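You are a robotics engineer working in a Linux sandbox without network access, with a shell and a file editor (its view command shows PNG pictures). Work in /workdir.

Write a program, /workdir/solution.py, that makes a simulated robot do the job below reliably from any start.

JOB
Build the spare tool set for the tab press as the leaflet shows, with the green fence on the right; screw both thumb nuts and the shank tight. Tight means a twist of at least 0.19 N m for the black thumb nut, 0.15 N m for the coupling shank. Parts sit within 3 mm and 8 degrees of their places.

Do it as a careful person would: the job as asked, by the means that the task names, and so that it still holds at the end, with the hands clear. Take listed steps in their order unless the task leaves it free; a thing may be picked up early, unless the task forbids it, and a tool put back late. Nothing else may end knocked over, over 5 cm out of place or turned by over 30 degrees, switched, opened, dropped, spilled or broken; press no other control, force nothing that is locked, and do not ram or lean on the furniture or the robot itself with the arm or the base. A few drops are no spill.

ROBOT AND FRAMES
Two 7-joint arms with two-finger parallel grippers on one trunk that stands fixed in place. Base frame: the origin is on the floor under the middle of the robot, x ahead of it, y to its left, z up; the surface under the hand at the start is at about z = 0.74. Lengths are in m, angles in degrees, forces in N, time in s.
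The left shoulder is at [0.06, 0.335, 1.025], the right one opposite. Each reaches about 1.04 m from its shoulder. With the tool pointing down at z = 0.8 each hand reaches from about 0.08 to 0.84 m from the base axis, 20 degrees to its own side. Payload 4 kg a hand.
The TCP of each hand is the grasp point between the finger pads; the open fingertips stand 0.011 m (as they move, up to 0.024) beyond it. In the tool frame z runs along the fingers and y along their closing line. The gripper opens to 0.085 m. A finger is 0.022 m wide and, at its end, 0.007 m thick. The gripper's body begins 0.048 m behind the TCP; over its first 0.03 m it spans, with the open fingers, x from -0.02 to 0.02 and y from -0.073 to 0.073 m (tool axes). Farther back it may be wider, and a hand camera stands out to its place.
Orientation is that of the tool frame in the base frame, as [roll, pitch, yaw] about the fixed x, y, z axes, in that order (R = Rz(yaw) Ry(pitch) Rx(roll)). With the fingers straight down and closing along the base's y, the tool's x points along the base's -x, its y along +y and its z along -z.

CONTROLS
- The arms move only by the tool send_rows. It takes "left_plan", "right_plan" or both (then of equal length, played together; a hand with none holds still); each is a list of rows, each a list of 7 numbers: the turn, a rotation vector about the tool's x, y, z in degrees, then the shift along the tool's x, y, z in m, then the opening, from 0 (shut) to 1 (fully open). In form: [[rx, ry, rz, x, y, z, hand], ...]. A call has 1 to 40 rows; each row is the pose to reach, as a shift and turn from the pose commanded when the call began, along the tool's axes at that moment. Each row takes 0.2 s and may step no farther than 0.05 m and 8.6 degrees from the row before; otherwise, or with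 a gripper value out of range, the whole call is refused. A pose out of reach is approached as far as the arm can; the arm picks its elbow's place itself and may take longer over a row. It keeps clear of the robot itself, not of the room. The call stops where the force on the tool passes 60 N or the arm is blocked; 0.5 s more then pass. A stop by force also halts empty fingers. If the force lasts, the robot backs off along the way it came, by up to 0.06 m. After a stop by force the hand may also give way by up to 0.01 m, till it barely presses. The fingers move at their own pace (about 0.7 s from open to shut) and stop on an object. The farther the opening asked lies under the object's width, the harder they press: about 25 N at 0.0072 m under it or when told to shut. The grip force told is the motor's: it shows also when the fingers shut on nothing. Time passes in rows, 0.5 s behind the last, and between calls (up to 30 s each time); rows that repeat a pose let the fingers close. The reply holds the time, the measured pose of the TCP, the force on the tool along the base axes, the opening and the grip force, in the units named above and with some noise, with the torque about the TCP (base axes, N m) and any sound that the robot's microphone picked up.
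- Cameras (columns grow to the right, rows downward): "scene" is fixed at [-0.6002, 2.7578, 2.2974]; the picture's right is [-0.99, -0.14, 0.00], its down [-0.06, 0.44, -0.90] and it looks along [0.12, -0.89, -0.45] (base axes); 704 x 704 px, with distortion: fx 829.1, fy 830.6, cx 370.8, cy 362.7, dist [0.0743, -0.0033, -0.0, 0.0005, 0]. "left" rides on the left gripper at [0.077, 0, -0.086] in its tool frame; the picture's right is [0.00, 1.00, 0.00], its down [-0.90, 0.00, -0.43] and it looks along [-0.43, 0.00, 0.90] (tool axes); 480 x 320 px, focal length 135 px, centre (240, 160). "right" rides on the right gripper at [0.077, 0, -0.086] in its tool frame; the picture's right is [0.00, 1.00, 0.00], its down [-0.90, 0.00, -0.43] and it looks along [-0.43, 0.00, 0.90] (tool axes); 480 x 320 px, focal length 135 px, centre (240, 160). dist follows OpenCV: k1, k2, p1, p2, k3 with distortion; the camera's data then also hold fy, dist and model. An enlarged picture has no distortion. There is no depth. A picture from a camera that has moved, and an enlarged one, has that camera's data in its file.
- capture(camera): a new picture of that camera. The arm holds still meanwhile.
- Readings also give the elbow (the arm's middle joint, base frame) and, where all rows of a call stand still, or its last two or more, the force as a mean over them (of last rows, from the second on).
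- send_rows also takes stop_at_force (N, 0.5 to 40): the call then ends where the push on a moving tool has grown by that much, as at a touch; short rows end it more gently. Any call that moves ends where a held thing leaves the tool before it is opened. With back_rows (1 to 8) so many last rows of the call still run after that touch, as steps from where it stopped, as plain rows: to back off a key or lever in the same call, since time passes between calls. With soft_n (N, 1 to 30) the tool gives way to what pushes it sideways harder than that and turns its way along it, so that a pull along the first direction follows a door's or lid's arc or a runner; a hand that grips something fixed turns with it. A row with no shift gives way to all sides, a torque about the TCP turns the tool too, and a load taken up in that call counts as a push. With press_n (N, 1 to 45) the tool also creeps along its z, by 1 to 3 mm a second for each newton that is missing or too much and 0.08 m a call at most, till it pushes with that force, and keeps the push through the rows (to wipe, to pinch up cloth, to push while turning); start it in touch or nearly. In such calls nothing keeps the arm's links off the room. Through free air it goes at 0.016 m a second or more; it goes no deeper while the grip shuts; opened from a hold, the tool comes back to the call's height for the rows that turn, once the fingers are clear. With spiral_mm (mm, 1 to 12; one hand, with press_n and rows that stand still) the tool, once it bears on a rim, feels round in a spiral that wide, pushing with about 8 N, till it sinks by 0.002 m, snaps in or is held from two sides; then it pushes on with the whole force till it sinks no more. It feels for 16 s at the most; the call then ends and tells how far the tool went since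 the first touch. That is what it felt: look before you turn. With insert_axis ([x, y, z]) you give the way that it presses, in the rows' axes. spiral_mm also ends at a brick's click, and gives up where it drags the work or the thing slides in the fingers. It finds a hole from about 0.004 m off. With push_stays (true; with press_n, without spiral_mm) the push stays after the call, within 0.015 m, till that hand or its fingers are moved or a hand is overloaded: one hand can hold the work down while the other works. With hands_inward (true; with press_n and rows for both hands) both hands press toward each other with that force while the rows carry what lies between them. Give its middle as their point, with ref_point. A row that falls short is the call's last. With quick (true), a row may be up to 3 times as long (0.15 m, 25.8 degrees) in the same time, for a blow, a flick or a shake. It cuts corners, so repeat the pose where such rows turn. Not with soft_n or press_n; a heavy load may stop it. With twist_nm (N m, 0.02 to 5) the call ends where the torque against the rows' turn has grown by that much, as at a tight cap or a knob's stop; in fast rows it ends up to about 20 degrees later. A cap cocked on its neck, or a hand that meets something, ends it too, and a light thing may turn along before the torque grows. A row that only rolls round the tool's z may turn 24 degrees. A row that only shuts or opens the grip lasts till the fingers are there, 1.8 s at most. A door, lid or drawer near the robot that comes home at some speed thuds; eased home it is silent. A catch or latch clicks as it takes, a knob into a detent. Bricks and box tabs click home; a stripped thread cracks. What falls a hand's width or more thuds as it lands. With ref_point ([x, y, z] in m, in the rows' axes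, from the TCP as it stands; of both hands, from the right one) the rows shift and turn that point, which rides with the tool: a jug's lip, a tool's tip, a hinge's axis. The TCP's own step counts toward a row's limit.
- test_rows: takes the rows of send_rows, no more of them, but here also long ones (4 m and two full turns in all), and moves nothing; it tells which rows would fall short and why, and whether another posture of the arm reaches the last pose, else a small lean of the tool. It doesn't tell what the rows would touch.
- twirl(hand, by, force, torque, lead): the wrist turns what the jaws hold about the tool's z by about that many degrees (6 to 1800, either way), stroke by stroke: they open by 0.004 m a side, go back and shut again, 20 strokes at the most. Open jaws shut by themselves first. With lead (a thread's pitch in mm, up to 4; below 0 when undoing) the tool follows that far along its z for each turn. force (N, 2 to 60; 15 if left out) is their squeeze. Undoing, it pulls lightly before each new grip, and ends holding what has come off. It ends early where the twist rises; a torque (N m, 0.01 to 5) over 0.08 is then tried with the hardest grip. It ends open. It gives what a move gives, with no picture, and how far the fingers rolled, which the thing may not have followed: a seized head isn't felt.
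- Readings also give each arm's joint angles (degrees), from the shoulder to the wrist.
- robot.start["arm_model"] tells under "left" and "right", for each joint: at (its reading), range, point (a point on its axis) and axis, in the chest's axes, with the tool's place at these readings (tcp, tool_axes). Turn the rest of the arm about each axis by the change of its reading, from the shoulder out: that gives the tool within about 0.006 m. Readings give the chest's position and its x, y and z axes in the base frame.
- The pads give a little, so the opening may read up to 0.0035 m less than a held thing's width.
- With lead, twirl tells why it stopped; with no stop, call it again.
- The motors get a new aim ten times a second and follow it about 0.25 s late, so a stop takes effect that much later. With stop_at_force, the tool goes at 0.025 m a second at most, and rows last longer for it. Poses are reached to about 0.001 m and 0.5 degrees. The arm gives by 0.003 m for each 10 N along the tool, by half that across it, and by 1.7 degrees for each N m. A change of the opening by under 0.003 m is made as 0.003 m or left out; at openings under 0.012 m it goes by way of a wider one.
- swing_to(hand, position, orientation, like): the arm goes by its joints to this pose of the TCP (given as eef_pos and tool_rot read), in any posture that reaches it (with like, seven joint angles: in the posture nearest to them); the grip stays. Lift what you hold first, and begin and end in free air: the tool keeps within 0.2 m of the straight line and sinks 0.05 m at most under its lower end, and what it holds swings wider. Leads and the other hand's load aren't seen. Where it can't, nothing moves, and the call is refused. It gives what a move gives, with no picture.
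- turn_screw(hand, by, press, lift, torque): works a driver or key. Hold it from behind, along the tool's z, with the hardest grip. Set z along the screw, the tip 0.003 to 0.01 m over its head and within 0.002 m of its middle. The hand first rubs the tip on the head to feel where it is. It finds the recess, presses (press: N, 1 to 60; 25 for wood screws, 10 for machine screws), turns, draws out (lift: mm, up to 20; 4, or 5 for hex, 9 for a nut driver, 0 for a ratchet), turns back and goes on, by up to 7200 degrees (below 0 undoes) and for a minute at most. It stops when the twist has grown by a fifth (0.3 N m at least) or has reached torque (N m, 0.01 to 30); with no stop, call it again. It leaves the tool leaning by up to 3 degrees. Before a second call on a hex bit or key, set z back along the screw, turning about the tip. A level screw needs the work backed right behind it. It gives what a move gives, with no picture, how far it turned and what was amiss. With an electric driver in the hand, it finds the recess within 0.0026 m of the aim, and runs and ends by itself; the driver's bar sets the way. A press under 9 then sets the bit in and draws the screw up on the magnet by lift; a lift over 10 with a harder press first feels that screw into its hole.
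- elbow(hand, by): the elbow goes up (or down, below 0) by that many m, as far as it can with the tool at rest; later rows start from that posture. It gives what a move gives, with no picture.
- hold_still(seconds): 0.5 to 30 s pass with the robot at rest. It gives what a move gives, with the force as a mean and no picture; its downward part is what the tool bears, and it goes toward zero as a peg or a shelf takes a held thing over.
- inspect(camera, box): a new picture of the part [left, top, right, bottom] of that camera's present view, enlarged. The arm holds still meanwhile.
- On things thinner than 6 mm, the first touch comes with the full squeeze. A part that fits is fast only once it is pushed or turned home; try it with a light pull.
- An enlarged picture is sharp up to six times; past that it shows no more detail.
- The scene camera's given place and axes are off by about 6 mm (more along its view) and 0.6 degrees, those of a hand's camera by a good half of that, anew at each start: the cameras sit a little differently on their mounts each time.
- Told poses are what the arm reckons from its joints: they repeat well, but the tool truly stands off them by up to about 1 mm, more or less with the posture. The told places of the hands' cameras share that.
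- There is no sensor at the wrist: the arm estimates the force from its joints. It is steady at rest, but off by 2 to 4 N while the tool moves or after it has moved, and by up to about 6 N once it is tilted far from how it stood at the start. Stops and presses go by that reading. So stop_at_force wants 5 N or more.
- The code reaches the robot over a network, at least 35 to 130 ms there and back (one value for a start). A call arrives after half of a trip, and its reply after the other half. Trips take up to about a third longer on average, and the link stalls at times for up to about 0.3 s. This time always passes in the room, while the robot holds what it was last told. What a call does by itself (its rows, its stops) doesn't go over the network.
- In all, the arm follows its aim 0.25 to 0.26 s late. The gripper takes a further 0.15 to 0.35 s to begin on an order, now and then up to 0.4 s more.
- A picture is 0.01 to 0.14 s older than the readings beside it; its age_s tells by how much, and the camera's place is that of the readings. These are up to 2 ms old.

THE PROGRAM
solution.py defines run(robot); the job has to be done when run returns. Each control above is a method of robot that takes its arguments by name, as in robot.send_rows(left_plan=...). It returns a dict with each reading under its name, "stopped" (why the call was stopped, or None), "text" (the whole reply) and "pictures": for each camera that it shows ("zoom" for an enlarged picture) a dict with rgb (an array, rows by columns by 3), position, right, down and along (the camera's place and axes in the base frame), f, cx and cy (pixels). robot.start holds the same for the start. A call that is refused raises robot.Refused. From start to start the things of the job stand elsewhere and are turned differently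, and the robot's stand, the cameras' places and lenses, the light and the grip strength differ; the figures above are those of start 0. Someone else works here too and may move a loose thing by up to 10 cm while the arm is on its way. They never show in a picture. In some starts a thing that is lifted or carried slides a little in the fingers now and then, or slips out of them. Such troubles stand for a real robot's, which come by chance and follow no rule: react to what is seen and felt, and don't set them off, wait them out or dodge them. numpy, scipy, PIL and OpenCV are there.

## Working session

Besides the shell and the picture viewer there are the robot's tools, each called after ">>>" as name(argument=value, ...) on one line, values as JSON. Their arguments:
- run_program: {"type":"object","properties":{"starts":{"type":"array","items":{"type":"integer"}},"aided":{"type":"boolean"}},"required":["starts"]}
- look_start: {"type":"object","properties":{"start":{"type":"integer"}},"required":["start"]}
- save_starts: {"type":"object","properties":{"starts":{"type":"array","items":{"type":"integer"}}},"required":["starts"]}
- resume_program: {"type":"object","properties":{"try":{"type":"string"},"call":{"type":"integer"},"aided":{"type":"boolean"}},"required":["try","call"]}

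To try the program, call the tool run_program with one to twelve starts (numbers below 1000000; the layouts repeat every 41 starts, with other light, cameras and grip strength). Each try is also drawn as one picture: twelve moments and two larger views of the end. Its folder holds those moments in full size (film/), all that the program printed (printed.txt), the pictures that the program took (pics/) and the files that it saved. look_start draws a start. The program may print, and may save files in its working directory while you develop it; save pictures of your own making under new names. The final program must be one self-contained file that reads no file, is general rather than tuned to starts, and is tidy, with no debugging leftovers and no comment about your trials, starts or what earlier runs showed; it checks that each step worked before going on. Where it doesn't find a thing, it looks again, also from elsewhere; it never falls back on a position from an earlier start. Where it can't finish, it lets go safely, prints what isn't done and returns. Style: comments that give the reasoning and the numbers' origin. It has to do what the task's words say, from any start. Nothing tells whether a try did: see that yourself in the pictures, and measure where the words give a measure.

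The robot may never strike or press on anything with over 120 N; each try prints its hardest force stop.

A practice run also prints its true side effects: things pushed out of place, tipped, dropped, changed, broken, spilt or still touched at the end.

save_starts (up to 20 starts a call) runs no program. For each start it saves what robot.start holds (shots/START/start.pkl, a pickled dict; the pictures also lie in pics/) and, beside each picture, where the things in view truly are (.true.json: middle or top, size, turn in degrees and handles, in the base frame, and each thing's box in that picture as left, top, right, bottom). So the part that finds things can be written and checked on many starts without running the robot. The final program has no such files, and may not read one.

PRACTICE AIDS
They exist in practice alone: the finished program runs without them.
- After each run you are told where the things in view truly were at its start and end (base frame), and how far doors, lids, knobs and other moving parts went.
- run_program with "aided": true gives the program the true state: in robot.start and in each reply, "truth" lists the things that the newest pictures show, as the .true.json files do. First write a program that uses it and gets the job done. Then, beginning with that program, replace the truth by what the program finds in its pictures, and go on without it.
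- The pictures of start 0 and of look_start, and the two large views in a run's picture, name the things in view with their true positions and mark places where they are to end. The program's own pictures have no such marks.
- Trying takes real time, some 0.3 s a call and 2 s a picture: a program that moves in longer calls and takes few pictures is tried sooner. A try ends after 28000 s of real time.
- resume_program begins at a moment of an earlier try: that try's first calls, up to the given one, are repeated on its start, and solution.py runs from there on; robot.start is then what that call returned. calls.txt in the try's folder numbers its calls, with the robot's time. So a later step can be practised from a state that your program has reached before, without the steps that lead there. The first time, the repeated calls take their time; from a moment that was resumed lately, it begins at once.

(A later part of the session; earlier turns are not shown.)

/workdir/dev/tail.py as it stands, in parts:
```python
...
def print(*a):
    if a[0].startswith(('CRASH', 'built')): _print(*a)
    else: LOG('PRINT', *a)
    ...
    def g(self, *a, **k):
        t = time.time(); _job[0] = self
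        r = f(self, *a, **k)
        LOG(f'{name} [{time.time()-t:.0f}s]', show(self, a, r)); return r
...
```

>>> run_program(starts=[1,2,3,4,6,8,9,10,12,13,14,17])

```text
start 1: the program ran to its end; ended at 1301 s after 677 calls; force stops 0; side effects: none; picture: runs/018_start1/film.png
truly, at the start (base frame, m): tool base middle [0.585, -0.045, 0.782], turned -90.0 degrees; anvil insulator middle [0.78, -0.289, 0.75], turned -73.0 degrees; bakelite bed middle [0.71, -0.045, 0.745], turned -90.0 degrees; steel anvil middle [0.607, -0.289, 0.748], turned -107.0 degrees; riser bar middle [0.433, -0.024, 0.745], turned -119.0 degrees; end stop middle [0.404, 0.053, 0.744], turned -113.0 degrees; slotted clamp middle [0.706, 0.101, 0.743], turned -13.0 degrees; setting sleeve middle [0.631, 0.155, 0.762], turned 117.0 degrees; steel anvil middle [0.404, -0.11, 0.748], turned -122.0 degrees; riser bar middle [0.551, 0.218, 0.745], turned 30.0 degrees; side fence middle [0.621, 0.214, 0.744], turned 100.0 degrees; slotted clamp middle [0.554, 0.112, 0.743], turned 2.0 degrees; setting sleeve middle [0.648, -0.16, 0.762], turned 19.0 degrees; ram plate middle [0.769, -0.099, 0.765], turned -135.0 degrees; smoked guard middle [0.778, 0.151, 0.769], turned -87.0 degrees; black thumb nut middle [0.641, -0.239, 0.747], turned -179.0 degrees
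truly, at the end (base frame, m): tool base middle [0.585, -0.045, 0.782], turned -90.0 degrees; anvil insulator middle [0.621, -0.045, 0.766], turned -90.0 degrees; bakelite bed middle [0.674, -0.042, 0.745], turned -90.0 degrees; steel anvil middle [0.62, -0.024, 0.769], turned -90.0 degrees; riser bar middle [0.571, 0.013, 0.761], turned -90.0 degrees; end stop middle [0.404, 0.053, 0.744], turned -113.0 degrees; slotted clamp middle [0.706, 0.101, 0.743], turned -13.0 degrees; setting sleeve middle [0.631, 0.155, 0.762], turned 117.0 degrees; steel anvil middle [0.614, -0.065, 0.773], turned -90.0 degrees; riser bar middle [0.572, -0.103, 0.761], turned 91.0 degrees; side fence middle [0.621, 0.214, 0.744], turned 100.0 degrees; slotted clamp middle [0.554, 0.112, 0.743], turned 2.0 degrees; setting sleeve middle [0.648, -0.16, 0.762], turned 19.0 degrees; ram plate middle [0.391, -0.033, 0.758], turned 180.0 degrees; smoked guard middle [0.778, 0.151, 0.769], turned -87.0 degrees; black thumb nut middle [0.641, -0.239, 0.747], turned -179.0 degrees
built 5

start 2: the program ran to its end; ended at 2210 s after 1034 calls; force stops 0; side effects: none; picture: runs/018_start2/film.png
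truly, at the start (base frame, m): tool base middle [0.38, 0.094, 0.782], turned 99.0 degrees; anvil insulator middle [0.382, -0.242, 0.75], turned 57.0 degrees; bakelite bed middle [0.719, -0.04, 0.745], turned -85.0 degrees; steel anvil middle [0.67, -0.25, 0.748], turned -69.0 degrees; riser bar middle [0.624, -0.01, 0.745], turned 157.0 degrees; end stop middle [0.512, 0.153, 0.744], turned -79.0 degrees; slotted clamp middle [0.671, 0.244, 0.743], turned 156.0 degrees; setting sleeve middle [0.549, -0.007, 0.762], turned -85.0 degrees; steel anvil middle [0.397, -0.093, 0.748], turned -66.0 degrees; riser bar middle [0.591, 0.072, 0.745], turned -121.0 degrees; side fence middle [0.711, 0.151, 0.744], turned -100.0 degrees; slotted clamp middle [0.631, -0.148, 0.743], turned -45.0 degrees; setting sleeve middle [0.506, 0.056, 0.762], turned -28.0 degrees; ram plate middle [0.802, 0.005, 0.765], turned -90.0 degrees; smoked guard middle [0.787, 0.203, 0.769], turned -97.0 degrees; black thumb nut middle [0.535, -0.274, 0.747], turned 19.0 degrees
truly, at the end (base frame, m): tool base middle [0.38, 0.094, 0.782], turned 99.0 degrees; anvil insulator middle [0.344, 0.088, 0.766], turned 99.0 degrees; bakelite bed middle [0.393, 0.096, 0.772], turned 99.0 degrees; steel anvil middle [0.341, 0.109, 0.769], turned 98.0 degrees; riser bar middle [0.386, 0.154, 0.761], turned -81.0 degrees; end stop middle [0.402, 0.038, 0.781], turned -82.0 degrees; slotted clamp middle [0.403, 0.039, 0.788], turned -81.0 degrees; setting sleeve middle [0.489, 0.021, 0.749], turned -133.0 degrees; steel anvil middle [0.347, 0.068, 0.769], turned -81.0 degrees; riser bar middle [0.403, 0.038, 0.761], turned -81.0 degrees; side fence middle [0.386, 0.153, 0.781], turned -82.0 degrees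; slotted clamp middle [0.386, 0.153, 0.788], turned -81.0 degrees; setting sleeve middle [0.354, 0.025, 0.778], turned -50.0 degrees; ram plate middle [0.495, -0.088, 0.756], turned -150.0 degrees; smoked guard middle [0.787, 0.203, 0.769], turned -97.0 degrees; black thumb nut middle [0.401, 0.156, 0.799], turned 80.0 degrees
built 13

start 3: the program ran to its end; ended at 2043 s after 970 calls; force stops 0; side effects: none; picture: runs/018_start3/film.png
truly, at the start (base frame, m): tool base middle [0.525, 0.122, 0.782], turned -96.0 degrees; anvil insulator middle [0.356, 0.117, 0.75], turned 122.0 degrees; bakelite bed middle [0.662, 0.128, 0.745], turned -78.0 degrees; steel anvil middle [0.638, -0.146, 0.748], turned 53.0 degrees; riser bar middle [0.441, 0.245, 0.745], turned 90.0 degrees; end stop middle [0.639, 0.308, 0.744], turned -34.0 degrees; slotted clamp middle [0.693, -0.01, 0.744], turned 116.0 degrees; setting sleeve middle [0.416, 0.102, 0.762], turned -108.0 degrees; steel anvil middle [0.688, -0.195, 0.748], turned 79.0 degrees; riser bar middle [0.551, 0.272, 0.745], turned -130.0 degrees; side fence middle [0.491, 0.36, 0.744], turned -80.0 degrees; slotted clamp middle [0.767, 0.237, 0.743], turned -172.0 degrees; setting sleeve middle [0.631, -0.064, 0.762], turned 57.0 degrees; ram plate middle [0.686, -0.031, 0.764], turned 92.0 degrees; smoked guard middle [0.713, 0.279, 0.769], turned -95.0 degrees; black thumb nut middle [0.502, -0.071, 0.747], turned 137.0 degrees
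truly, at the end (base frame, m): tool base middle [0.525, 0.122, 0.782], turned -96.0 degrees; anvil insulator middle [0.561, 0.118, 0.766], turned 84.0 degrees; bakelite bed middle [0.512, 0.123, 0.772], turned 84.0 degrees; steel anvil middle [0.559, 0.098, 0.769], turned 83.0 degrees; riser bar middle [0.505, 0.065, 0.761], turned 84.0 degrees; end stop middle [0.518, 0.18, 0.781], turned -96.0 degrees; slotted clamp middle [0.506, 0.066, 0.788], turned 84.0 degrees; setting sleeve middle [0.568, 0.181, 0.778], turned -41.0 degrees; steel anvil middle [0.564, 0.139, 0.769], turned 84.0 degrees; riser bar middle [0.518, 0.181, 0.761], turned -96.0 degrees; side fence middle [0.506, 0.065, 0.781], turned -96.0 degrees; slotted clamp middle [0.518, 0.181, 0.788], turned -96.0 degrees; setting sleeve middle [0.554, 0.054, 0.778], turned 2.0 degrees; ram plate middle [0.556, 0.118, 0.805], turned -96.0 degrees; smoked guard middle [0.713, 0.279, 0.769], turned -95.0 degrees; black thumb nut middle [0.501, 0.183, 0.799], turned 14.0 degrees
built 15

start 4: the program ran to its end; ended at 2914 s after 1381 calls; force stops 0; side effects: none; picture: runs/018_start4/film.png
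truly, at the start (base frame, m): tool base middle [0.546, -0.02, 0.782], turned -6.0 degrees; anvil insulator middle [0.664, -0.159, 0.75], turned 137.0 degrees; bakelite bed middle [0.701, -0.017, 0.745], turned -85.0 degrees; steel anvil middle [0.408, 0.023, 0.748], turned 10.0 degrees; riser bar middle [0.664, 0.119, 0.745], turned 44.0 degrees; end stop middle [0.507, 0.118, 0.744], turned -92.0 degrees; slotted clamp middle [0.593, 0.112, 0.743], turned 90.0 degrees; setting sleeve middle [0.72, -0.342, 0.762], turned -45.0 degrees; steel anvil middle [0.581, -0.269, 0.748], turned 6.0 degrees; riser bar middle [0.423, 0.119, 0.745], turned -163.0 degrees; side fence middle [0.663, 0.207, 0.744], turned 15.0 degrees; slotted clamp middle [0.508, 0.234, 0.743], turned -145.0 degrees; setting sleeve middle [0.769, -0.189, 0.762], turned -28.0 degrees; ram plate middle [0.746, -0.032, 0.758], turned 90.0 degrees; smoked guard middle [0.797, 0.118, 0.769], turned -105.0 degrees; black thumb nut middle [0.461, -0.144, 0.747], turned -99.0 degrees
truly, at the end (base frame, m): tool base middle [0.546, -0.021, 0.782], turned -7.0 degrees; anvil insulator middle [0.55, 0.015, 0.766], turned 173.0 degrees; bakelite bed middle [0.544, -0.035, 0.772], turned 173.0 degrees; steel anvil middle [0.571, 0.012, 0.769], turned -7.0 degrees; riser bar middle [0.488, -0.028, 0.761], turned -7.0 degrees; end stop middle [0.487, -0.029, 0.781], turned 173.0 degrees; slotted clamp middle [0.487, -0.028, 0.788], turned -7.0 degrees; setting sleeve middle [0.487, 0.022, 0.778], turned 47.0 degrees; steel anvil middle [0.531, 0.017, 0.769], turned -6.0 degrees; riser bar middle [0.603, -0.042, 0.761], turned 173.0 degrees; side fence middle [0.602, -0.042, 0.781], turned -7.0 degrees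; slotted clamp middle [0.603, -0.042, 0.788], turned 173.0 degrees; setting sleeve middle [0.614, 0.008, 0.778], turned 92.0 degrees; ram plate middle [0.551, 0.009, 0.805], turned -6.0 degrees; smoked guard middle [0.797, 0.118, 0.769], turned -105.0 degrees; black thumb nut middle [0.601, -0.058, 0.799], turned 96.0 degrees
built 15

start 6: the program ran to its end; ended at 791 s after 580 calls; force stops 0; side effects: none; picture: runs/018_start6/film.png
truly, at the start (base frame, m): tool base middle [0.569, 0.122, 0.782], turned -89.0 degrees; anvil insulator middle [0.802, -0.08, 0.75], turned 119.0 degrees; bakelite bed middle [0.394, -0.046, 0.745], turned 34.0 degrees; steel anvil middle [0.745, 0.114, 0.748], turned 42.0 degrees; riser bar middle [0.548, -0.063, 0.745], turned -2.0 degrees; end stop middle [0.591, 0.288, 0.744], turned -8.0 degrees; slotted clamp middle [0.599, -0.035, 0.743], turned 25.0 degrees; setting sleeve middle [0.676, 0.075, 0.762], turned -120.0 degrees; steel anvil middle [0.455, 0.085, 0.748], turned 166.0 degrees; riser bar middle [0.695, 0.275, 0.745], turned -126.0 degrees; side fence middle [0.449, 0.321, 0.744], turned 47.0 degrees; slotted clamp middle [0.778, 0.224, 0.743], turned 78.0 degrees; setting sleeve middle [0.668, 0.155, 0.762], turned -158.0 degrees; ram plate middle [0.805, 0.088, 0.765], turned -91.0 degrees; smoked guard middle [0.774, 0.337, 0.769], turned -72.0 degrees; black thumb nut middle [0.712, -0.068, 0.747], turned -136.0 degrees
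truly, at the end (base frame, m): tool base middle [0.569, 0.122, 0.782], turned -89.0 degrees; anvil insulator middle [0.802, -0.08, 0.75], turned 119.0 degrees; bakelite bed middle [0.394, -0.046, 0.745], turned 34.0 degrees; steel anvil middle [0.745, 0.114, 0.748], turned 42.0 degrees; riser bar middle [0.548, -0.063, 0.745], turned -2.0 degrees; end stop middle [0.591, 0.288, 0.744], turned -8.0 degrees; slotted clamp middle [0.599, -0.035, 0.743], turned 25.0 degrees; setting sleeve middle [0.676, 0.075, 0.762], turned -120.0 degrees; steel anvil middle [0.455, 0.085, 0.748], turned 166.0 degrees; riser bar middle [0.695, 0.275, 0.745], turned -126.0 degrees; side fence middle [0.449, 0.321, 0.744], turned 47.0 degrees; slotted clamp middle [0.778, 0.224, 0.743], turned 78.0 degrees; setting sleeve middle [0.668, 0.155, 0.762], turned -158.0 degrees; ram plate middle [0.805, 0.088, 0.765], turned -91.0 degrees; smoked guard middle [0.774, 0.337, 0.769], turned -72.0 degrees; black thumb nut middle [0.712, -0.068, 0.747], turned -136.0 degrees
built 0

start 8: the program ran to its end; ended at 1700 s after 861 calls; force stops 0; side effects: none; picture: runs/018_start8/film.png
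truly, at the start (base frame, m): tool base middle [0.595, 0.119, 0.782], turned -93.0 degrees; anvil insulator middle [0.566, -0.186, 0.75], turned 30.0 degrees; bakelite bed middle [0.71, 0.134, 0.745], turned 90.0 degrees; steel anvil middle [0.612, -0.084, 0.748], turned 93.0 degrees; riser bar middle [0.451, 0.093, 0.745], turned -98.0 degrees; end stop middle [0.513, 0.353, 0.744], turned 23.0 degrees; slotted clamp middle [0.473, 0.294, 0.743], turned -86.0 degrees; setting sleeve middle [0.495, -0.069, 0.762], turned -21.0 degrees; steel anvil middle [0.554, -0.023, 0.748], turned -126.0 degrees; riser bar middle [0.581, 0.243, 0.745], turned 93.0 degrees; side fence middle [0.657, 0.247, 0.744], turned -77.0 degrees; slotted clamp middle [0.626, 0.334, 0.743], turned -82.0 degrees; setting sleeve middle [0.687, 0.006, 0.762], turned -64.0 degrees; ram plate middle [0.803, 0.079, 0.765], turned -91.0 degrees; smoked guard middle [0.766, 0.303, 0.769], turned -108.0 degrees; black thumb nut middle [0.667, -0.111, 0.747], turned 59.0 degrees
truly, at the end (base frame, m): tool base middle [0.595, 0.119, 0.782], turned -93.0 degrees; anvil insulator middle [0.631, 0.117, 0.766], turned 87.0 degrees; bakelite bed middle [0.58, 0.119, 0.772], turned -92.0 degrees; steel anvil middle [0.63, 0.096, 0.769], turned -93.0 degrees; riser bar middle [0.579, 0.061, 0.761], turned -92.0 degrees; end stop middle [0.583, 0.177, 0.781], turned 88.0 degrees; slotted clamp middle [0.583, 0.177, 0.788], turned -93.0 degrees; setting sleeve middle [0.495, -0.069, 0.762], turned -21.0 degrees; steel anvil middle [0.632, 0.138, 0.769], turned 87.0 degrees; riser bar middle [0.584, 0.177, 0.761], turned 88.0 degrees; side fence middle [0.578, 0.061, 0.781], turned -93.0 degrees;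 slotted clamp middle [0.579, 0.061, 0.788], turned -92.0 degrees; setting sleeve middle [0.687, 0.006, 0.762], turned -64.0 degrees; ram plate middle [0.404, 0.02, 0.758], turned -90.0 degrees; smoked guard middle [0.766, 0.303, 0.769], turned -108.0 degrees; black thumb nut middle [0.569, 0.053, 0.801], turned 40.0 degrees
built 11

start 9: the program ran to its end; ended at 1584 s after 629 calls; force stops 0; side effects: none; picture: runs/018_start9/film.png
truly, at the start (base frame, m): tool base middle [0.547, 0.053, 0.782], turned -87.0 degrees; anvil insulator middle [0.471, -0.188, 0.75], turned -31.0 degrees; bakelite bed middle [0.677, 0.073, 0.745], turned 82.0 degrees; steel anvil middle [0.434, 0.007, 0.748], turned 62.0 degrees; riser bar middle [0.467, 0.18, 0.745], turned 112.0 degrees; end stop middle [0.625, 0.327, 0.744], turned 91.0 degrees; slotted clamp middle [0.645, 0.196, 0.743], turned -38.0 degrees; setting sleeve middle [0.455, -0.248, 0.762], turned 156.0 degrees; steel anvil middle [0.473, -0.073, 0.748], turned 175.0 degrees; riser bar middle [0.549, 0.22, 0.745], turned 82.0 degrees; side fence middle [0.328, 0.125, 0.744], turned 89.0 degrees; slotted clamp middle [0.462, 0.301, 0.743], turned 52.0 degrees; setting sleeve middle [0.647, -0.056, 0.762], turned -69.0 degrees; ram plate middle [0.719, 0.02, 0.756], turned -93.0 degrees; smoked guard middle [0.745, 0.244, 0.769], turned -77.0 degrees; black thumb nut middle [0.574, -0.076, 0.747], turned -63.0 degrees
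truly, at the end (base frame, m): tool base middle [0.547, 0.053, 0.782], turned -87.0 degrees; anvil insulator middle [0.583, 0.055, 0.766], turned -87.0 degrees; bakelite bed middle [0.533, 0.052, 0.772], turned 93.0 degrees; steel anvil middle [0.581, 0.075, 0.769], turned 95.0 degrees; riser bar middle [0.537, -0.006, 0.761], turned 94.0 degrees; end stop middle [0.53, 0.111, 0.781], turned 93.0 degrees; slotted clamp middle [0.53, 0.11, 0.788], turned -87.0 degrees; setting sleeve middle [0.587, -0.008, 0.778], turned 56.0 degrees; steel anvil middle [0.584, 0.035, 0.769], turned 93.0 degrees; riser bar middle [0.53, 0.11, 0.761], turned 93.0 degrees; side fence middle [0.537, -0.005, 0.781], turned 94.0 degrees; slotted clamp middle [0.537, -0.005, 0.788], turned 93.0 degrees; setting sleeve middle [0.579, 0.12, 0.778], turned -79.0 degrees; ram plate middle [0.578, 0.055, 0.805], turned -87.0 degrees; smoked guard middle [0.565, 0.055, 0.818], turned 93.0 degrees; black thumb nut middle [0.52, -0.006, 0.799], turned 22.0 degrees
built 17

start 10: the program ran to its end; ended at 2644 s after 1249 calls; force stops 0; side effects: none; picture: runs/018_start10/film.png
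truly, at the start (base frame, m): tool base middle [0.58, -0.021, 0.782], turned -85.0 degrees; anvil insulator middle [0.553, -0.22, 0.75], turned -79.0 degrees; bakelite bed middle [0.704, -0.027, 0.745], turned -90.0 degrees; steel anvil middle [0.68, 0.107, 0.748], turned 2.0 degrees; riser bar middle [0.372, 0.194, 0.745], turned 2.0 degrees; end stop middle [0.421, 0.111, 0.744], turned -9.0 degrees; slotted clamp middle [0.524, 0.27, 0.743], turned 30.0 degrees; setting sleeve middle [0.81, -0.237, 0.762], turned 103.0 degrees; steel anvil middle [0.735, -0.139, 0.748], turned 180.0 degrees; riser bar middle [0.579, 0.153, 0.745], turned 145.0 degrees; side fence middle [0.677, 0.281, 0.744], turned 86.0 degrees; slotted clamp middle [0.739, 0.083, 0.743], turned -90.0 degrees; setting sleeve middle [0.611, -0.239, 0.762], turned 57.0 degrees; ram plate middle [0.769, -0.026, 0.76], turned 60.0 degrees; smoked guard middle [0.775, 0.207, 0.769], turned -83.0 degrees; black thumb nut middle [0.446, -0.058, 0.747], turned -74.0 degrees
truly, at the end (base frame, m): tool base middle [0.58, -0.021, 0.782], turned -85.0 degrees; anvil insulator middle [0.617, -0.018, 0.766], turned -85.0 degrees; bakelite bed middle [0.566, -0.022, 0.772], turned -85.0 degrees; steel anvil middle [0.618, -0.039, 0.769], turned -86.0 degrees; riser bar middle [0.562, 0.036, 0.761], turned 95.0 degrees; end stop middle [0.562, 0.036, 0.781], turned 95.0 degrees; slotted clamp middle [0.561, 0.035, 0.788], turned 96.0 degrees; riser bar middle [0.572, -0.08, 0.761], turned 95.0 degrees; side fence middle [0.572, -0.08, 0.781], turned 95.0 degrees; slotted clamp middle [0.572, -0.081, 0.788], turned -86.0 degrees; setting sleeve middle [0.611, 0.046, 0.778], turned -5.0 degrees; ram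 plate middle [0.611, -0.018, 0.805], turned -86.0 degrees; smoked guard middle [0.598, -0.022, 0.828], turned -86.0 degrees; black thumb nut middle [0.546, 0.034, 0.799], turned 179.0 degrees; black thumb nut middle [0.556, -0.082, 0.799], turned -12.0 degrees; coupling shank middle [0.616, -0.017, 0.831], turned 110.0 degrees
built 17

start 12: the program ran to its end; ended at 1572 s after 629 calls; force stops 0; side effects: none; picture: runs/018_start12/film.png
truly, at the start (base frame, m): tool base middle [0.535, -0.045, 0.782], turned -90.0 degrees; anvil insulator middle [0.552, -0.208, 0.75], turned -96.0 degrees; bakelite bed middle [0.663, -0.062, 0.745], turned 84.0 degrees; steel anvil middle [0.326, 0.044, 0.748], turned -22.0 degrees; riser bar middle [0.722, 0.222, 0.745], turned 11.0 degrees; end stop middle [0.569, 0.099, 0.744], turned 59.0 degrees; slotted clamp middle [0.53, 0.182, 0.743], turned -17.0 degrees; setting sleeve middle [0.353, -0.083, 0.762], turned 151.0 degrees; steel anvil middle [0.683, -0.262, 0.748], turned 54.0 degrees; riser bar middle [0.406, 0.096, 0.745], turned 37.0 degrees; side fence middle [0.473, 0.106, 0.744], turned -38.0 degrees; slotted clamp middle [0.402, 0.004, 0.743], turned 63.0 degrees; setting sleeve middle [0.76, -0.234, 0.762], turned -20.0 degrees; ram plate middle [0.589, -0.331, 0.758], turned 9.0 degrees; smoked guard middle [0.708, 0.104, 0.769], turned -68.0 degrees; black thumb nut middle [0.734, -0.178, 0.747], turned -82.0 degrees
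truly, at the end (base frame, m): tool base middle [0.535, -0.045, 0.782], turned -90.0 degrees; anvil insulator middle [0.571, -0.044, 0.766], turned -90.0 degrees; bakelite bed middle [0.521, -0.045, 0.772], turned 90.0 degrees; steel anvil middle [0.571, -0.065, 0.769], turned -90.0 degrees; riser bar middle [0.521, 0.014, 0.761], turned 90.0 degrees; end stop middle [0.522, 0.013, 0.781], turned 90.0 degrees; slotted clamp middle [0.521, 0.013, 0.788], turned 90.0 degrees; setting sleeve middle [0.571, 0.019, 0.778], turned 106.0 degrees; steel anvil middle [0.571, -0.024, 0.769], turned 90.0 degrees; riser bar middle [0.522, -0.102, 0.761], turned 90.0 degrees; side fence middle [0.522, -0.103, 0.781], turned 90.0 degrees; slotted clamp middle [0.521, -0.102, 0.788], turned 90.0 degrees; setting sleeve middle [0.57, -0.109, 0.778], turned -38.0 degrees; ram plate middle [0.566, -0.045, 0.805], turned -90.0 degrees; smoked guard middle [0.553, -0.045, 0.818], turned -90.0 degrees; black thumb nut middle [0.505, -0.103, 0.799], turned -10.0 degrees
built 17

start 13: the program ran to its end; ended at 1080 s after 550 calls; force stops 0; side effects: none; picture: runs/018_start13/film.png
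truly, at the start (base frame, m): tool base middle [0.54, 0.101, 0.782], turned -88.0 degrees; anvil insulator middle [0.616, -0.107, 0.75], turned 79.0 degrees; bakelite bed middle [0.666, 0.161, 0.745], turned -90.0 degrees; steel anvil middle [0.673, -0.006, 0.748], turned -146.0 degrees; riser bar middle [0.425, 0.156, 0.745], turned 112.0 degrees; end stop middle [0.418, 0.306, 0.744], turned 125.0 degrees; slotted clamp middle [0.592, 0.311, 0.743], turned 79.0 degrees; setting sleeve middle [0.673, -0.078, 0.762], turned -164.0 degrees; steel anvil middle [0.533, -0.093, 0.748], turned 151.0 degrees; riser bar middle [0.497, 0.286, 0.745], turned -155.0 degrees; side fence middle [0.637, 0.382, 0.744], turned -11.0 degrees; slotted clamp middle [0.43, 0.221, 0.743], turned -152.0 degrees; setting sleeve middle [0.326, -0.079, 0.762], turned -37.0 degrees; ram plate middle [0.708, 0.196, 0.759], turned 106.0 degrees; smoked guard middle [0.725, 0.37, 0.769], turned -98.0 degrees; black thumb nut middle [0.467, -0.046, 0.747], turned 119.0 degrees
truly, at the end (base frame, m): tool base middle [0.54, 0.101, 0.782], turned -88.0 degrees; anvil insulator middle [0.576, 0.102, 0.766], turned 92.0 degrees; bakelite bed middle [0.666, 0.161, 0.745], turned -89.0 degrees; steel anvil middle [0.575, 0.122, 0.769], turned 93.0 degrees; riser bar middle [0.425, 0.156, 0.745], turned 112.0 degrees; end stop middle [0.418, 0.306, 0.744], turned 125.0 degrees; slotted clamp middle [0.592, 0.311, 0.743], turned 79.0 degrees; setting sleeve middle [0.673, -0.078, 0.762], turned -164.0 degrees; steel anvil middle [0.41, -0.115, 0.751], turned -180.0 degrees; riser bar middle [0.497, 0.286, 0.745], turned -155.0 degrees; side fence middle [0.637, 0.382, 0.744], turned -11.0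 degrees; slotted clamp middle [0.43, 0.221, 0.743], turned -152.0 degrees; setting sleeve middle [0.326, -0.079, 0.762], turned -37.0 degrees; ram plate middle [0.377, 0.062, 0.756], turned -63.0 degrees; smoked guard middle [0.725, 0.37, 0.769], turned -98.0 degrees; black thumb nut middle [0.467, -0.046, 0.747], turned 119.0 degrees
built 2

start 14: the program ran to its end; ended at 1112 s after 580 calls; force stops 0; side effects: none; picture: runs/018_start14/film.png
truly, at the start (base frame, m): tool base middle [0.546, 0.113, 0.782], turned 169.0 degrees; anvil insulator middle [0.631, -0.034, 0.75], turned 63.0 degrees; bakelite bed middle [0.71, 0.105, 0.745], turned -90.0 degrees; steel anvil middle [0.479, -0.156, 0.748], turned 128.0 degrees; riser bar middle [0.439, 0.356, 0.745], turned -155.0 degrees; end stop middle [0.698, 0.253, 0.744], turned 156.0 degrees; slotted clamp middle [0.409, 0.213, 0.743], turned 101.0 degrees; setting sleeve middle [0.804, -0.078, 0.762], turned -48.0 degrees; steel anvil middle [0.71, -0.116, 0.748], turned 91.0 degrees; riser bar middle [0.633, 0.237, 0.745], turned 4.0 degrees; side fence middle [0.54, 0.257, 0.744], turned -19.0 degrees; slotted clamp middle [0.683, 0.361, 0.743], turned -74.0 degrees; setting sleeve middle [0.482, 0.008, 0.762], turned -18.0 degrees; ram plate middle [0.774, 0.086, 0.761], turned -92.0 degrees; smoked guard middle [0.792, 0.301, 0.769], turned -68.0 degrees; black thumb nut middle [0.717, -0.027, 0.747], turned 15.0 degrees
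truly, at the end (base frame, m): tool base middle [0.546, 0.113, 0.782], turned 169.0 degrees; anvil insulator middle [0.54, 0.078, 0.766], turned 169.0 degrees; bakelite bed middle [0.55, 0.127, 0.772], turned -11.0 degrees; steel anvil middle [0.56, 0.073, 0.769], turned 169.0 degrees; riser bar middle [0.492, 0.138, 0.761], turned -11.0 degrees; end stop middle [0.607, 0.115, 0.781], turned -11.0 degrees; slotted clamp middle [0.492, 0.137, 0.788], turned -11.0 degrees; setting sleeve middle [0.804, -0.078, 0.762], turned -48.0 degrees; steel anvil middle [0.52, 0.081, 0.769], turned 169.0 degrees; riser bar middle [0.607, 0.114, 0.761], turned 169.0 degrees; side fence middle [0.493, 0.137, 0.781], turned 169.0 degrees; slotted clamp middle [0.606, 0.115, 0.788], turned 168.0 degrees; setting sleeve middle [0.482, 0.008, 0.762], turned -18.0 degrees; ram plate middle [0.375, 0.043, 0.758], turned 120.0 degrees; smoked guard middle [0.792, 0.301, 0.769], turned -68.0 degrees; black thumb nut middle [0.717, -0.027, 0.747], turned 15.0 degrees
built 10

start 17: the program ran to its end; ended at 1602 s after 629 calls; force stops 0; side effects: none; picture: runs/018_start17/film.png
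truly, at the start (base frame, m): tool base middle [0.397, -0.033, 0.782], turned -179.0 degrees; anvil insulator middle [0.702, -0.193, 0.75], turned -14.0 degrees; bakelite bed middle [0.667, -0.015, 0.745], turned -92.0 degrees; steel anvil middle [0.652, -0.27, 0.748], turned 42.0 degrees; riser bar middle [0.53, 0.179, 0.745], turned -179.0 degrees; end stop middle [0.341, 0.283, 0.744], turned -70.0 degrees; slotted clamp middle [0.736, -0.128, 0.743], turned -12.0 degrees; setting sleeve middle [0.574, -0.097, 0.762], turned 111.0 degrees; steel anvil middle [0.504, -0.166, 0.748], turned -109.0 degrees; riser bar middle [0.618, 0.277, 0.745], turned 97.0 degrees; side fence middle [0.511, 0.103, 0.744], turned -73.0 degrees; slotted clamp middle [0.434, 0.086, 0.743], turned 2.0 degrees; setting sleeve middle [0.553, -0.189, 0.762], turned 142.0 degrees; ram plate middle [0.635, 0.085, 0.759], turned -87.0 degrees; smoked guard middle [0.72, 0.219, 0.769], turned -95.0 degrees; black thumb nut middle [0.572, -0.009, 0.747], turned -151.0 degrees
truly, at the end (base frame, m): tool base middle [0.397, -0.033, 0.782], turned -179.0 degrees; anvil insulator middle [0.398, -0.07, 0.766], turned 1.0 degrees; bakelite bed middle [0.397, -0.019, 0.772], turned -179.0 degrees; steel anvil middle [0.378, -0.07, 0.769], turned 1.0 degrees; riser bar middle [0.455, -0.019, 0.761], turned -180.0 degrees; end stop middle [0.455, -0.019, 0.781], turned -179.0 degrees; slotted clamp middle [0.339, -0.02, 0.788], turned 1.0 degrees; setting sleeve middle [0.462, -0.068, 0.778], turned -157.0 degrees; steel anvil middle [0.418, -0.069, 0.769], turned -179.0 degrees; riser bar middle [0.339, -0.02, 0.761], turned 1.0 degrees; side fence middle [0.339, -0.02, 0.781], turned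 -179.0 degrees; slotted clamp middle [0.455, -0.018, 0.788], turned 1.0 degrees; setting sleeve middle [0.334, -0.071, 0.778], turned -142.0 degrees; ram plate middle [0.398, -0.064, 0.805], turned -179.0 degrees; smoked guard middle [0.397, -0.05, 0.818], turned -179.0 degrees; black thumb nut middle [0.455, -0.002, 0.799], turned -133.0 degrees
built 17
```

```bash
cd /workdir
cat > dev/tr.sh <<'E'
#!/bin/bash
# compact list of troubles per start
for d in /workdir/runs/$1_start${2:-*}; do python3 - $d <<'P'
import sys,re,itertools
step=None;out=[];n=0
for l in open(sys.argv[1]+'/log.txt'):
    if l.startswith('STEP'): step=l.split()[1]
    m=re.match(r' +#(\d+)',l)
    if m: n=m.group(1)
    if l.startswith('TROUBLE'):
        t=l.split(None,2)[2].strip(); t=re.sub(r'the (left|right) arm was stopped in row.*: the held thing left.*','SLIP',t)
        t=t.replace("isn't seen where it was",'UNSEEN').replace('the fingers met something on their way to','BUMP').replace('the ','')[:50]
        out.append((step,t,n))
    if 'Error' in l: out.append((step,l.strip()[:80],n))
    if l.startswith('END'): end=l.split()[2]+' b'+l.split()[-1]
print(sys.argv[1].split('start')[1],end,'; '.join(f"{k[0]}@{g[0][2]} {k[1]}"+(f' x{len(g)}' if len(g)>1 else '') for k,g in ((k,list(g)) for k,g in itertools.groupby(out,lambda o:o[:2]))))
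P
done
E
chmod +x dev/tr.sh; dev/tr.sh 018
```

```text
1 3048s b5 5@226 SLIP x2; 5@317 BUMP bed x9; 5@677 bed can't be built in
10 5331s b17 0@70 insulator UNSEEN; 1@129 anvil UNSEEN; 2@186 anvil UNSEEN; 3@247 riser bar UNSEEN; 4@308 riser bar UNSEEN x3; 7@668 side fence UNSEEN x3; 15@1052 it isn't seen at its place; 16@1110 no guard is found; 16@1151 guard UNSEEN; 16@1187 no way is found to take guard
12 3122s b17 2@114 SLIP; 5@218 bed UNSEEN; 5@264 SLIP x2
13 3150s b2 2@117 anvil UNSEEN x6; 2@422 fingers shut on 0 mm, not on anvil; 2@466 BUMP anvil x2; 2@547 anvil UNSEEN; 2@550 anvil can't be built in
14 2408s b10 1@89 anvil UNSEEN x2; 10@580 thumb nut can't be built in
17 2942s b17 2@108 anvil UNSEEN; 15@531 shank UNSEEN
2 4239s b13 1@89 anvil UNSEEN; 1@138 base isn't where it was; 4@278 SLIP; 12@544 SLIP; 13@610 sleeve UNSEEN x2; 13@739 no sleeve is found x8; 13@1031 sleeve UNSEEN; 13@1034 sleeve can't be built in
3 3625s b15 0@73 SLIP; 4@195 riser bar UNSEEN; 15@591 shank UNSEEN x3; 15@712 BUMP shank; 15@749 shank UNSEEN; 15@796 fingers shut on 1 mm, not on shank; 15@833 shank UNSEEN; 15@880 fingers shut on 1 mm, not on shank; 15@924 BUMP shank x2; 15@970 shank can't be built in
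4 5495s b15 0@70 insulator UNSEEN; 2@168 anvil UNSEEN x2; 2@255 fingers shut on 0 mm, not on anvil; 5@355 ram plate UNSEEN; 5@400 BUMP ram plate; 10@587 thumb nut UNSEEN; 11@672 thumb nut UNSEEN; 11@746 it isn't seen at its place; 13@819 sleeve UNSEEN x2; 15@937 shank UNSEEN x11; 15@1381 shank can't be built in
6 1208s b0 0@49 base isn't seen well enough x12; 0@580 insulator can't be built in
8 3619s b11 0@49 base isn't seen well enough; 11@409 it isn't seen at its place; 11@451 thumb nut UNSEEN x7; 11@777 BUMP thumb nut x2; 11@858 thumb nut UNSEEN; 11@861 thumb nut can't be built in
9 3077s b17 5@166 ram plate UNSEEN; 8@317 slotted clamp UNSEEN
```

```bash
cd /workdir; wc -l src/*.py; ls runs | tail -20
```

```text
   72 src/a_head.py
  171 src/b_shapes.py
  208 src/c_vision.py
   99 src/d_parts.py
  113 src/e_search.py
  226 src/f_arm.py
  189 src/g_bench.py
  423 src/h_job.py
 1501 total
013_start0
013_start12
013_start5
013_start9
014_start0
015_start0
016_start0
017_start0
018_start1
018_start10
018_start12
018_start13
018_start14
018_start17
018_start2
018_start3
018_start4
018_start6
018_start8
018_start9
```

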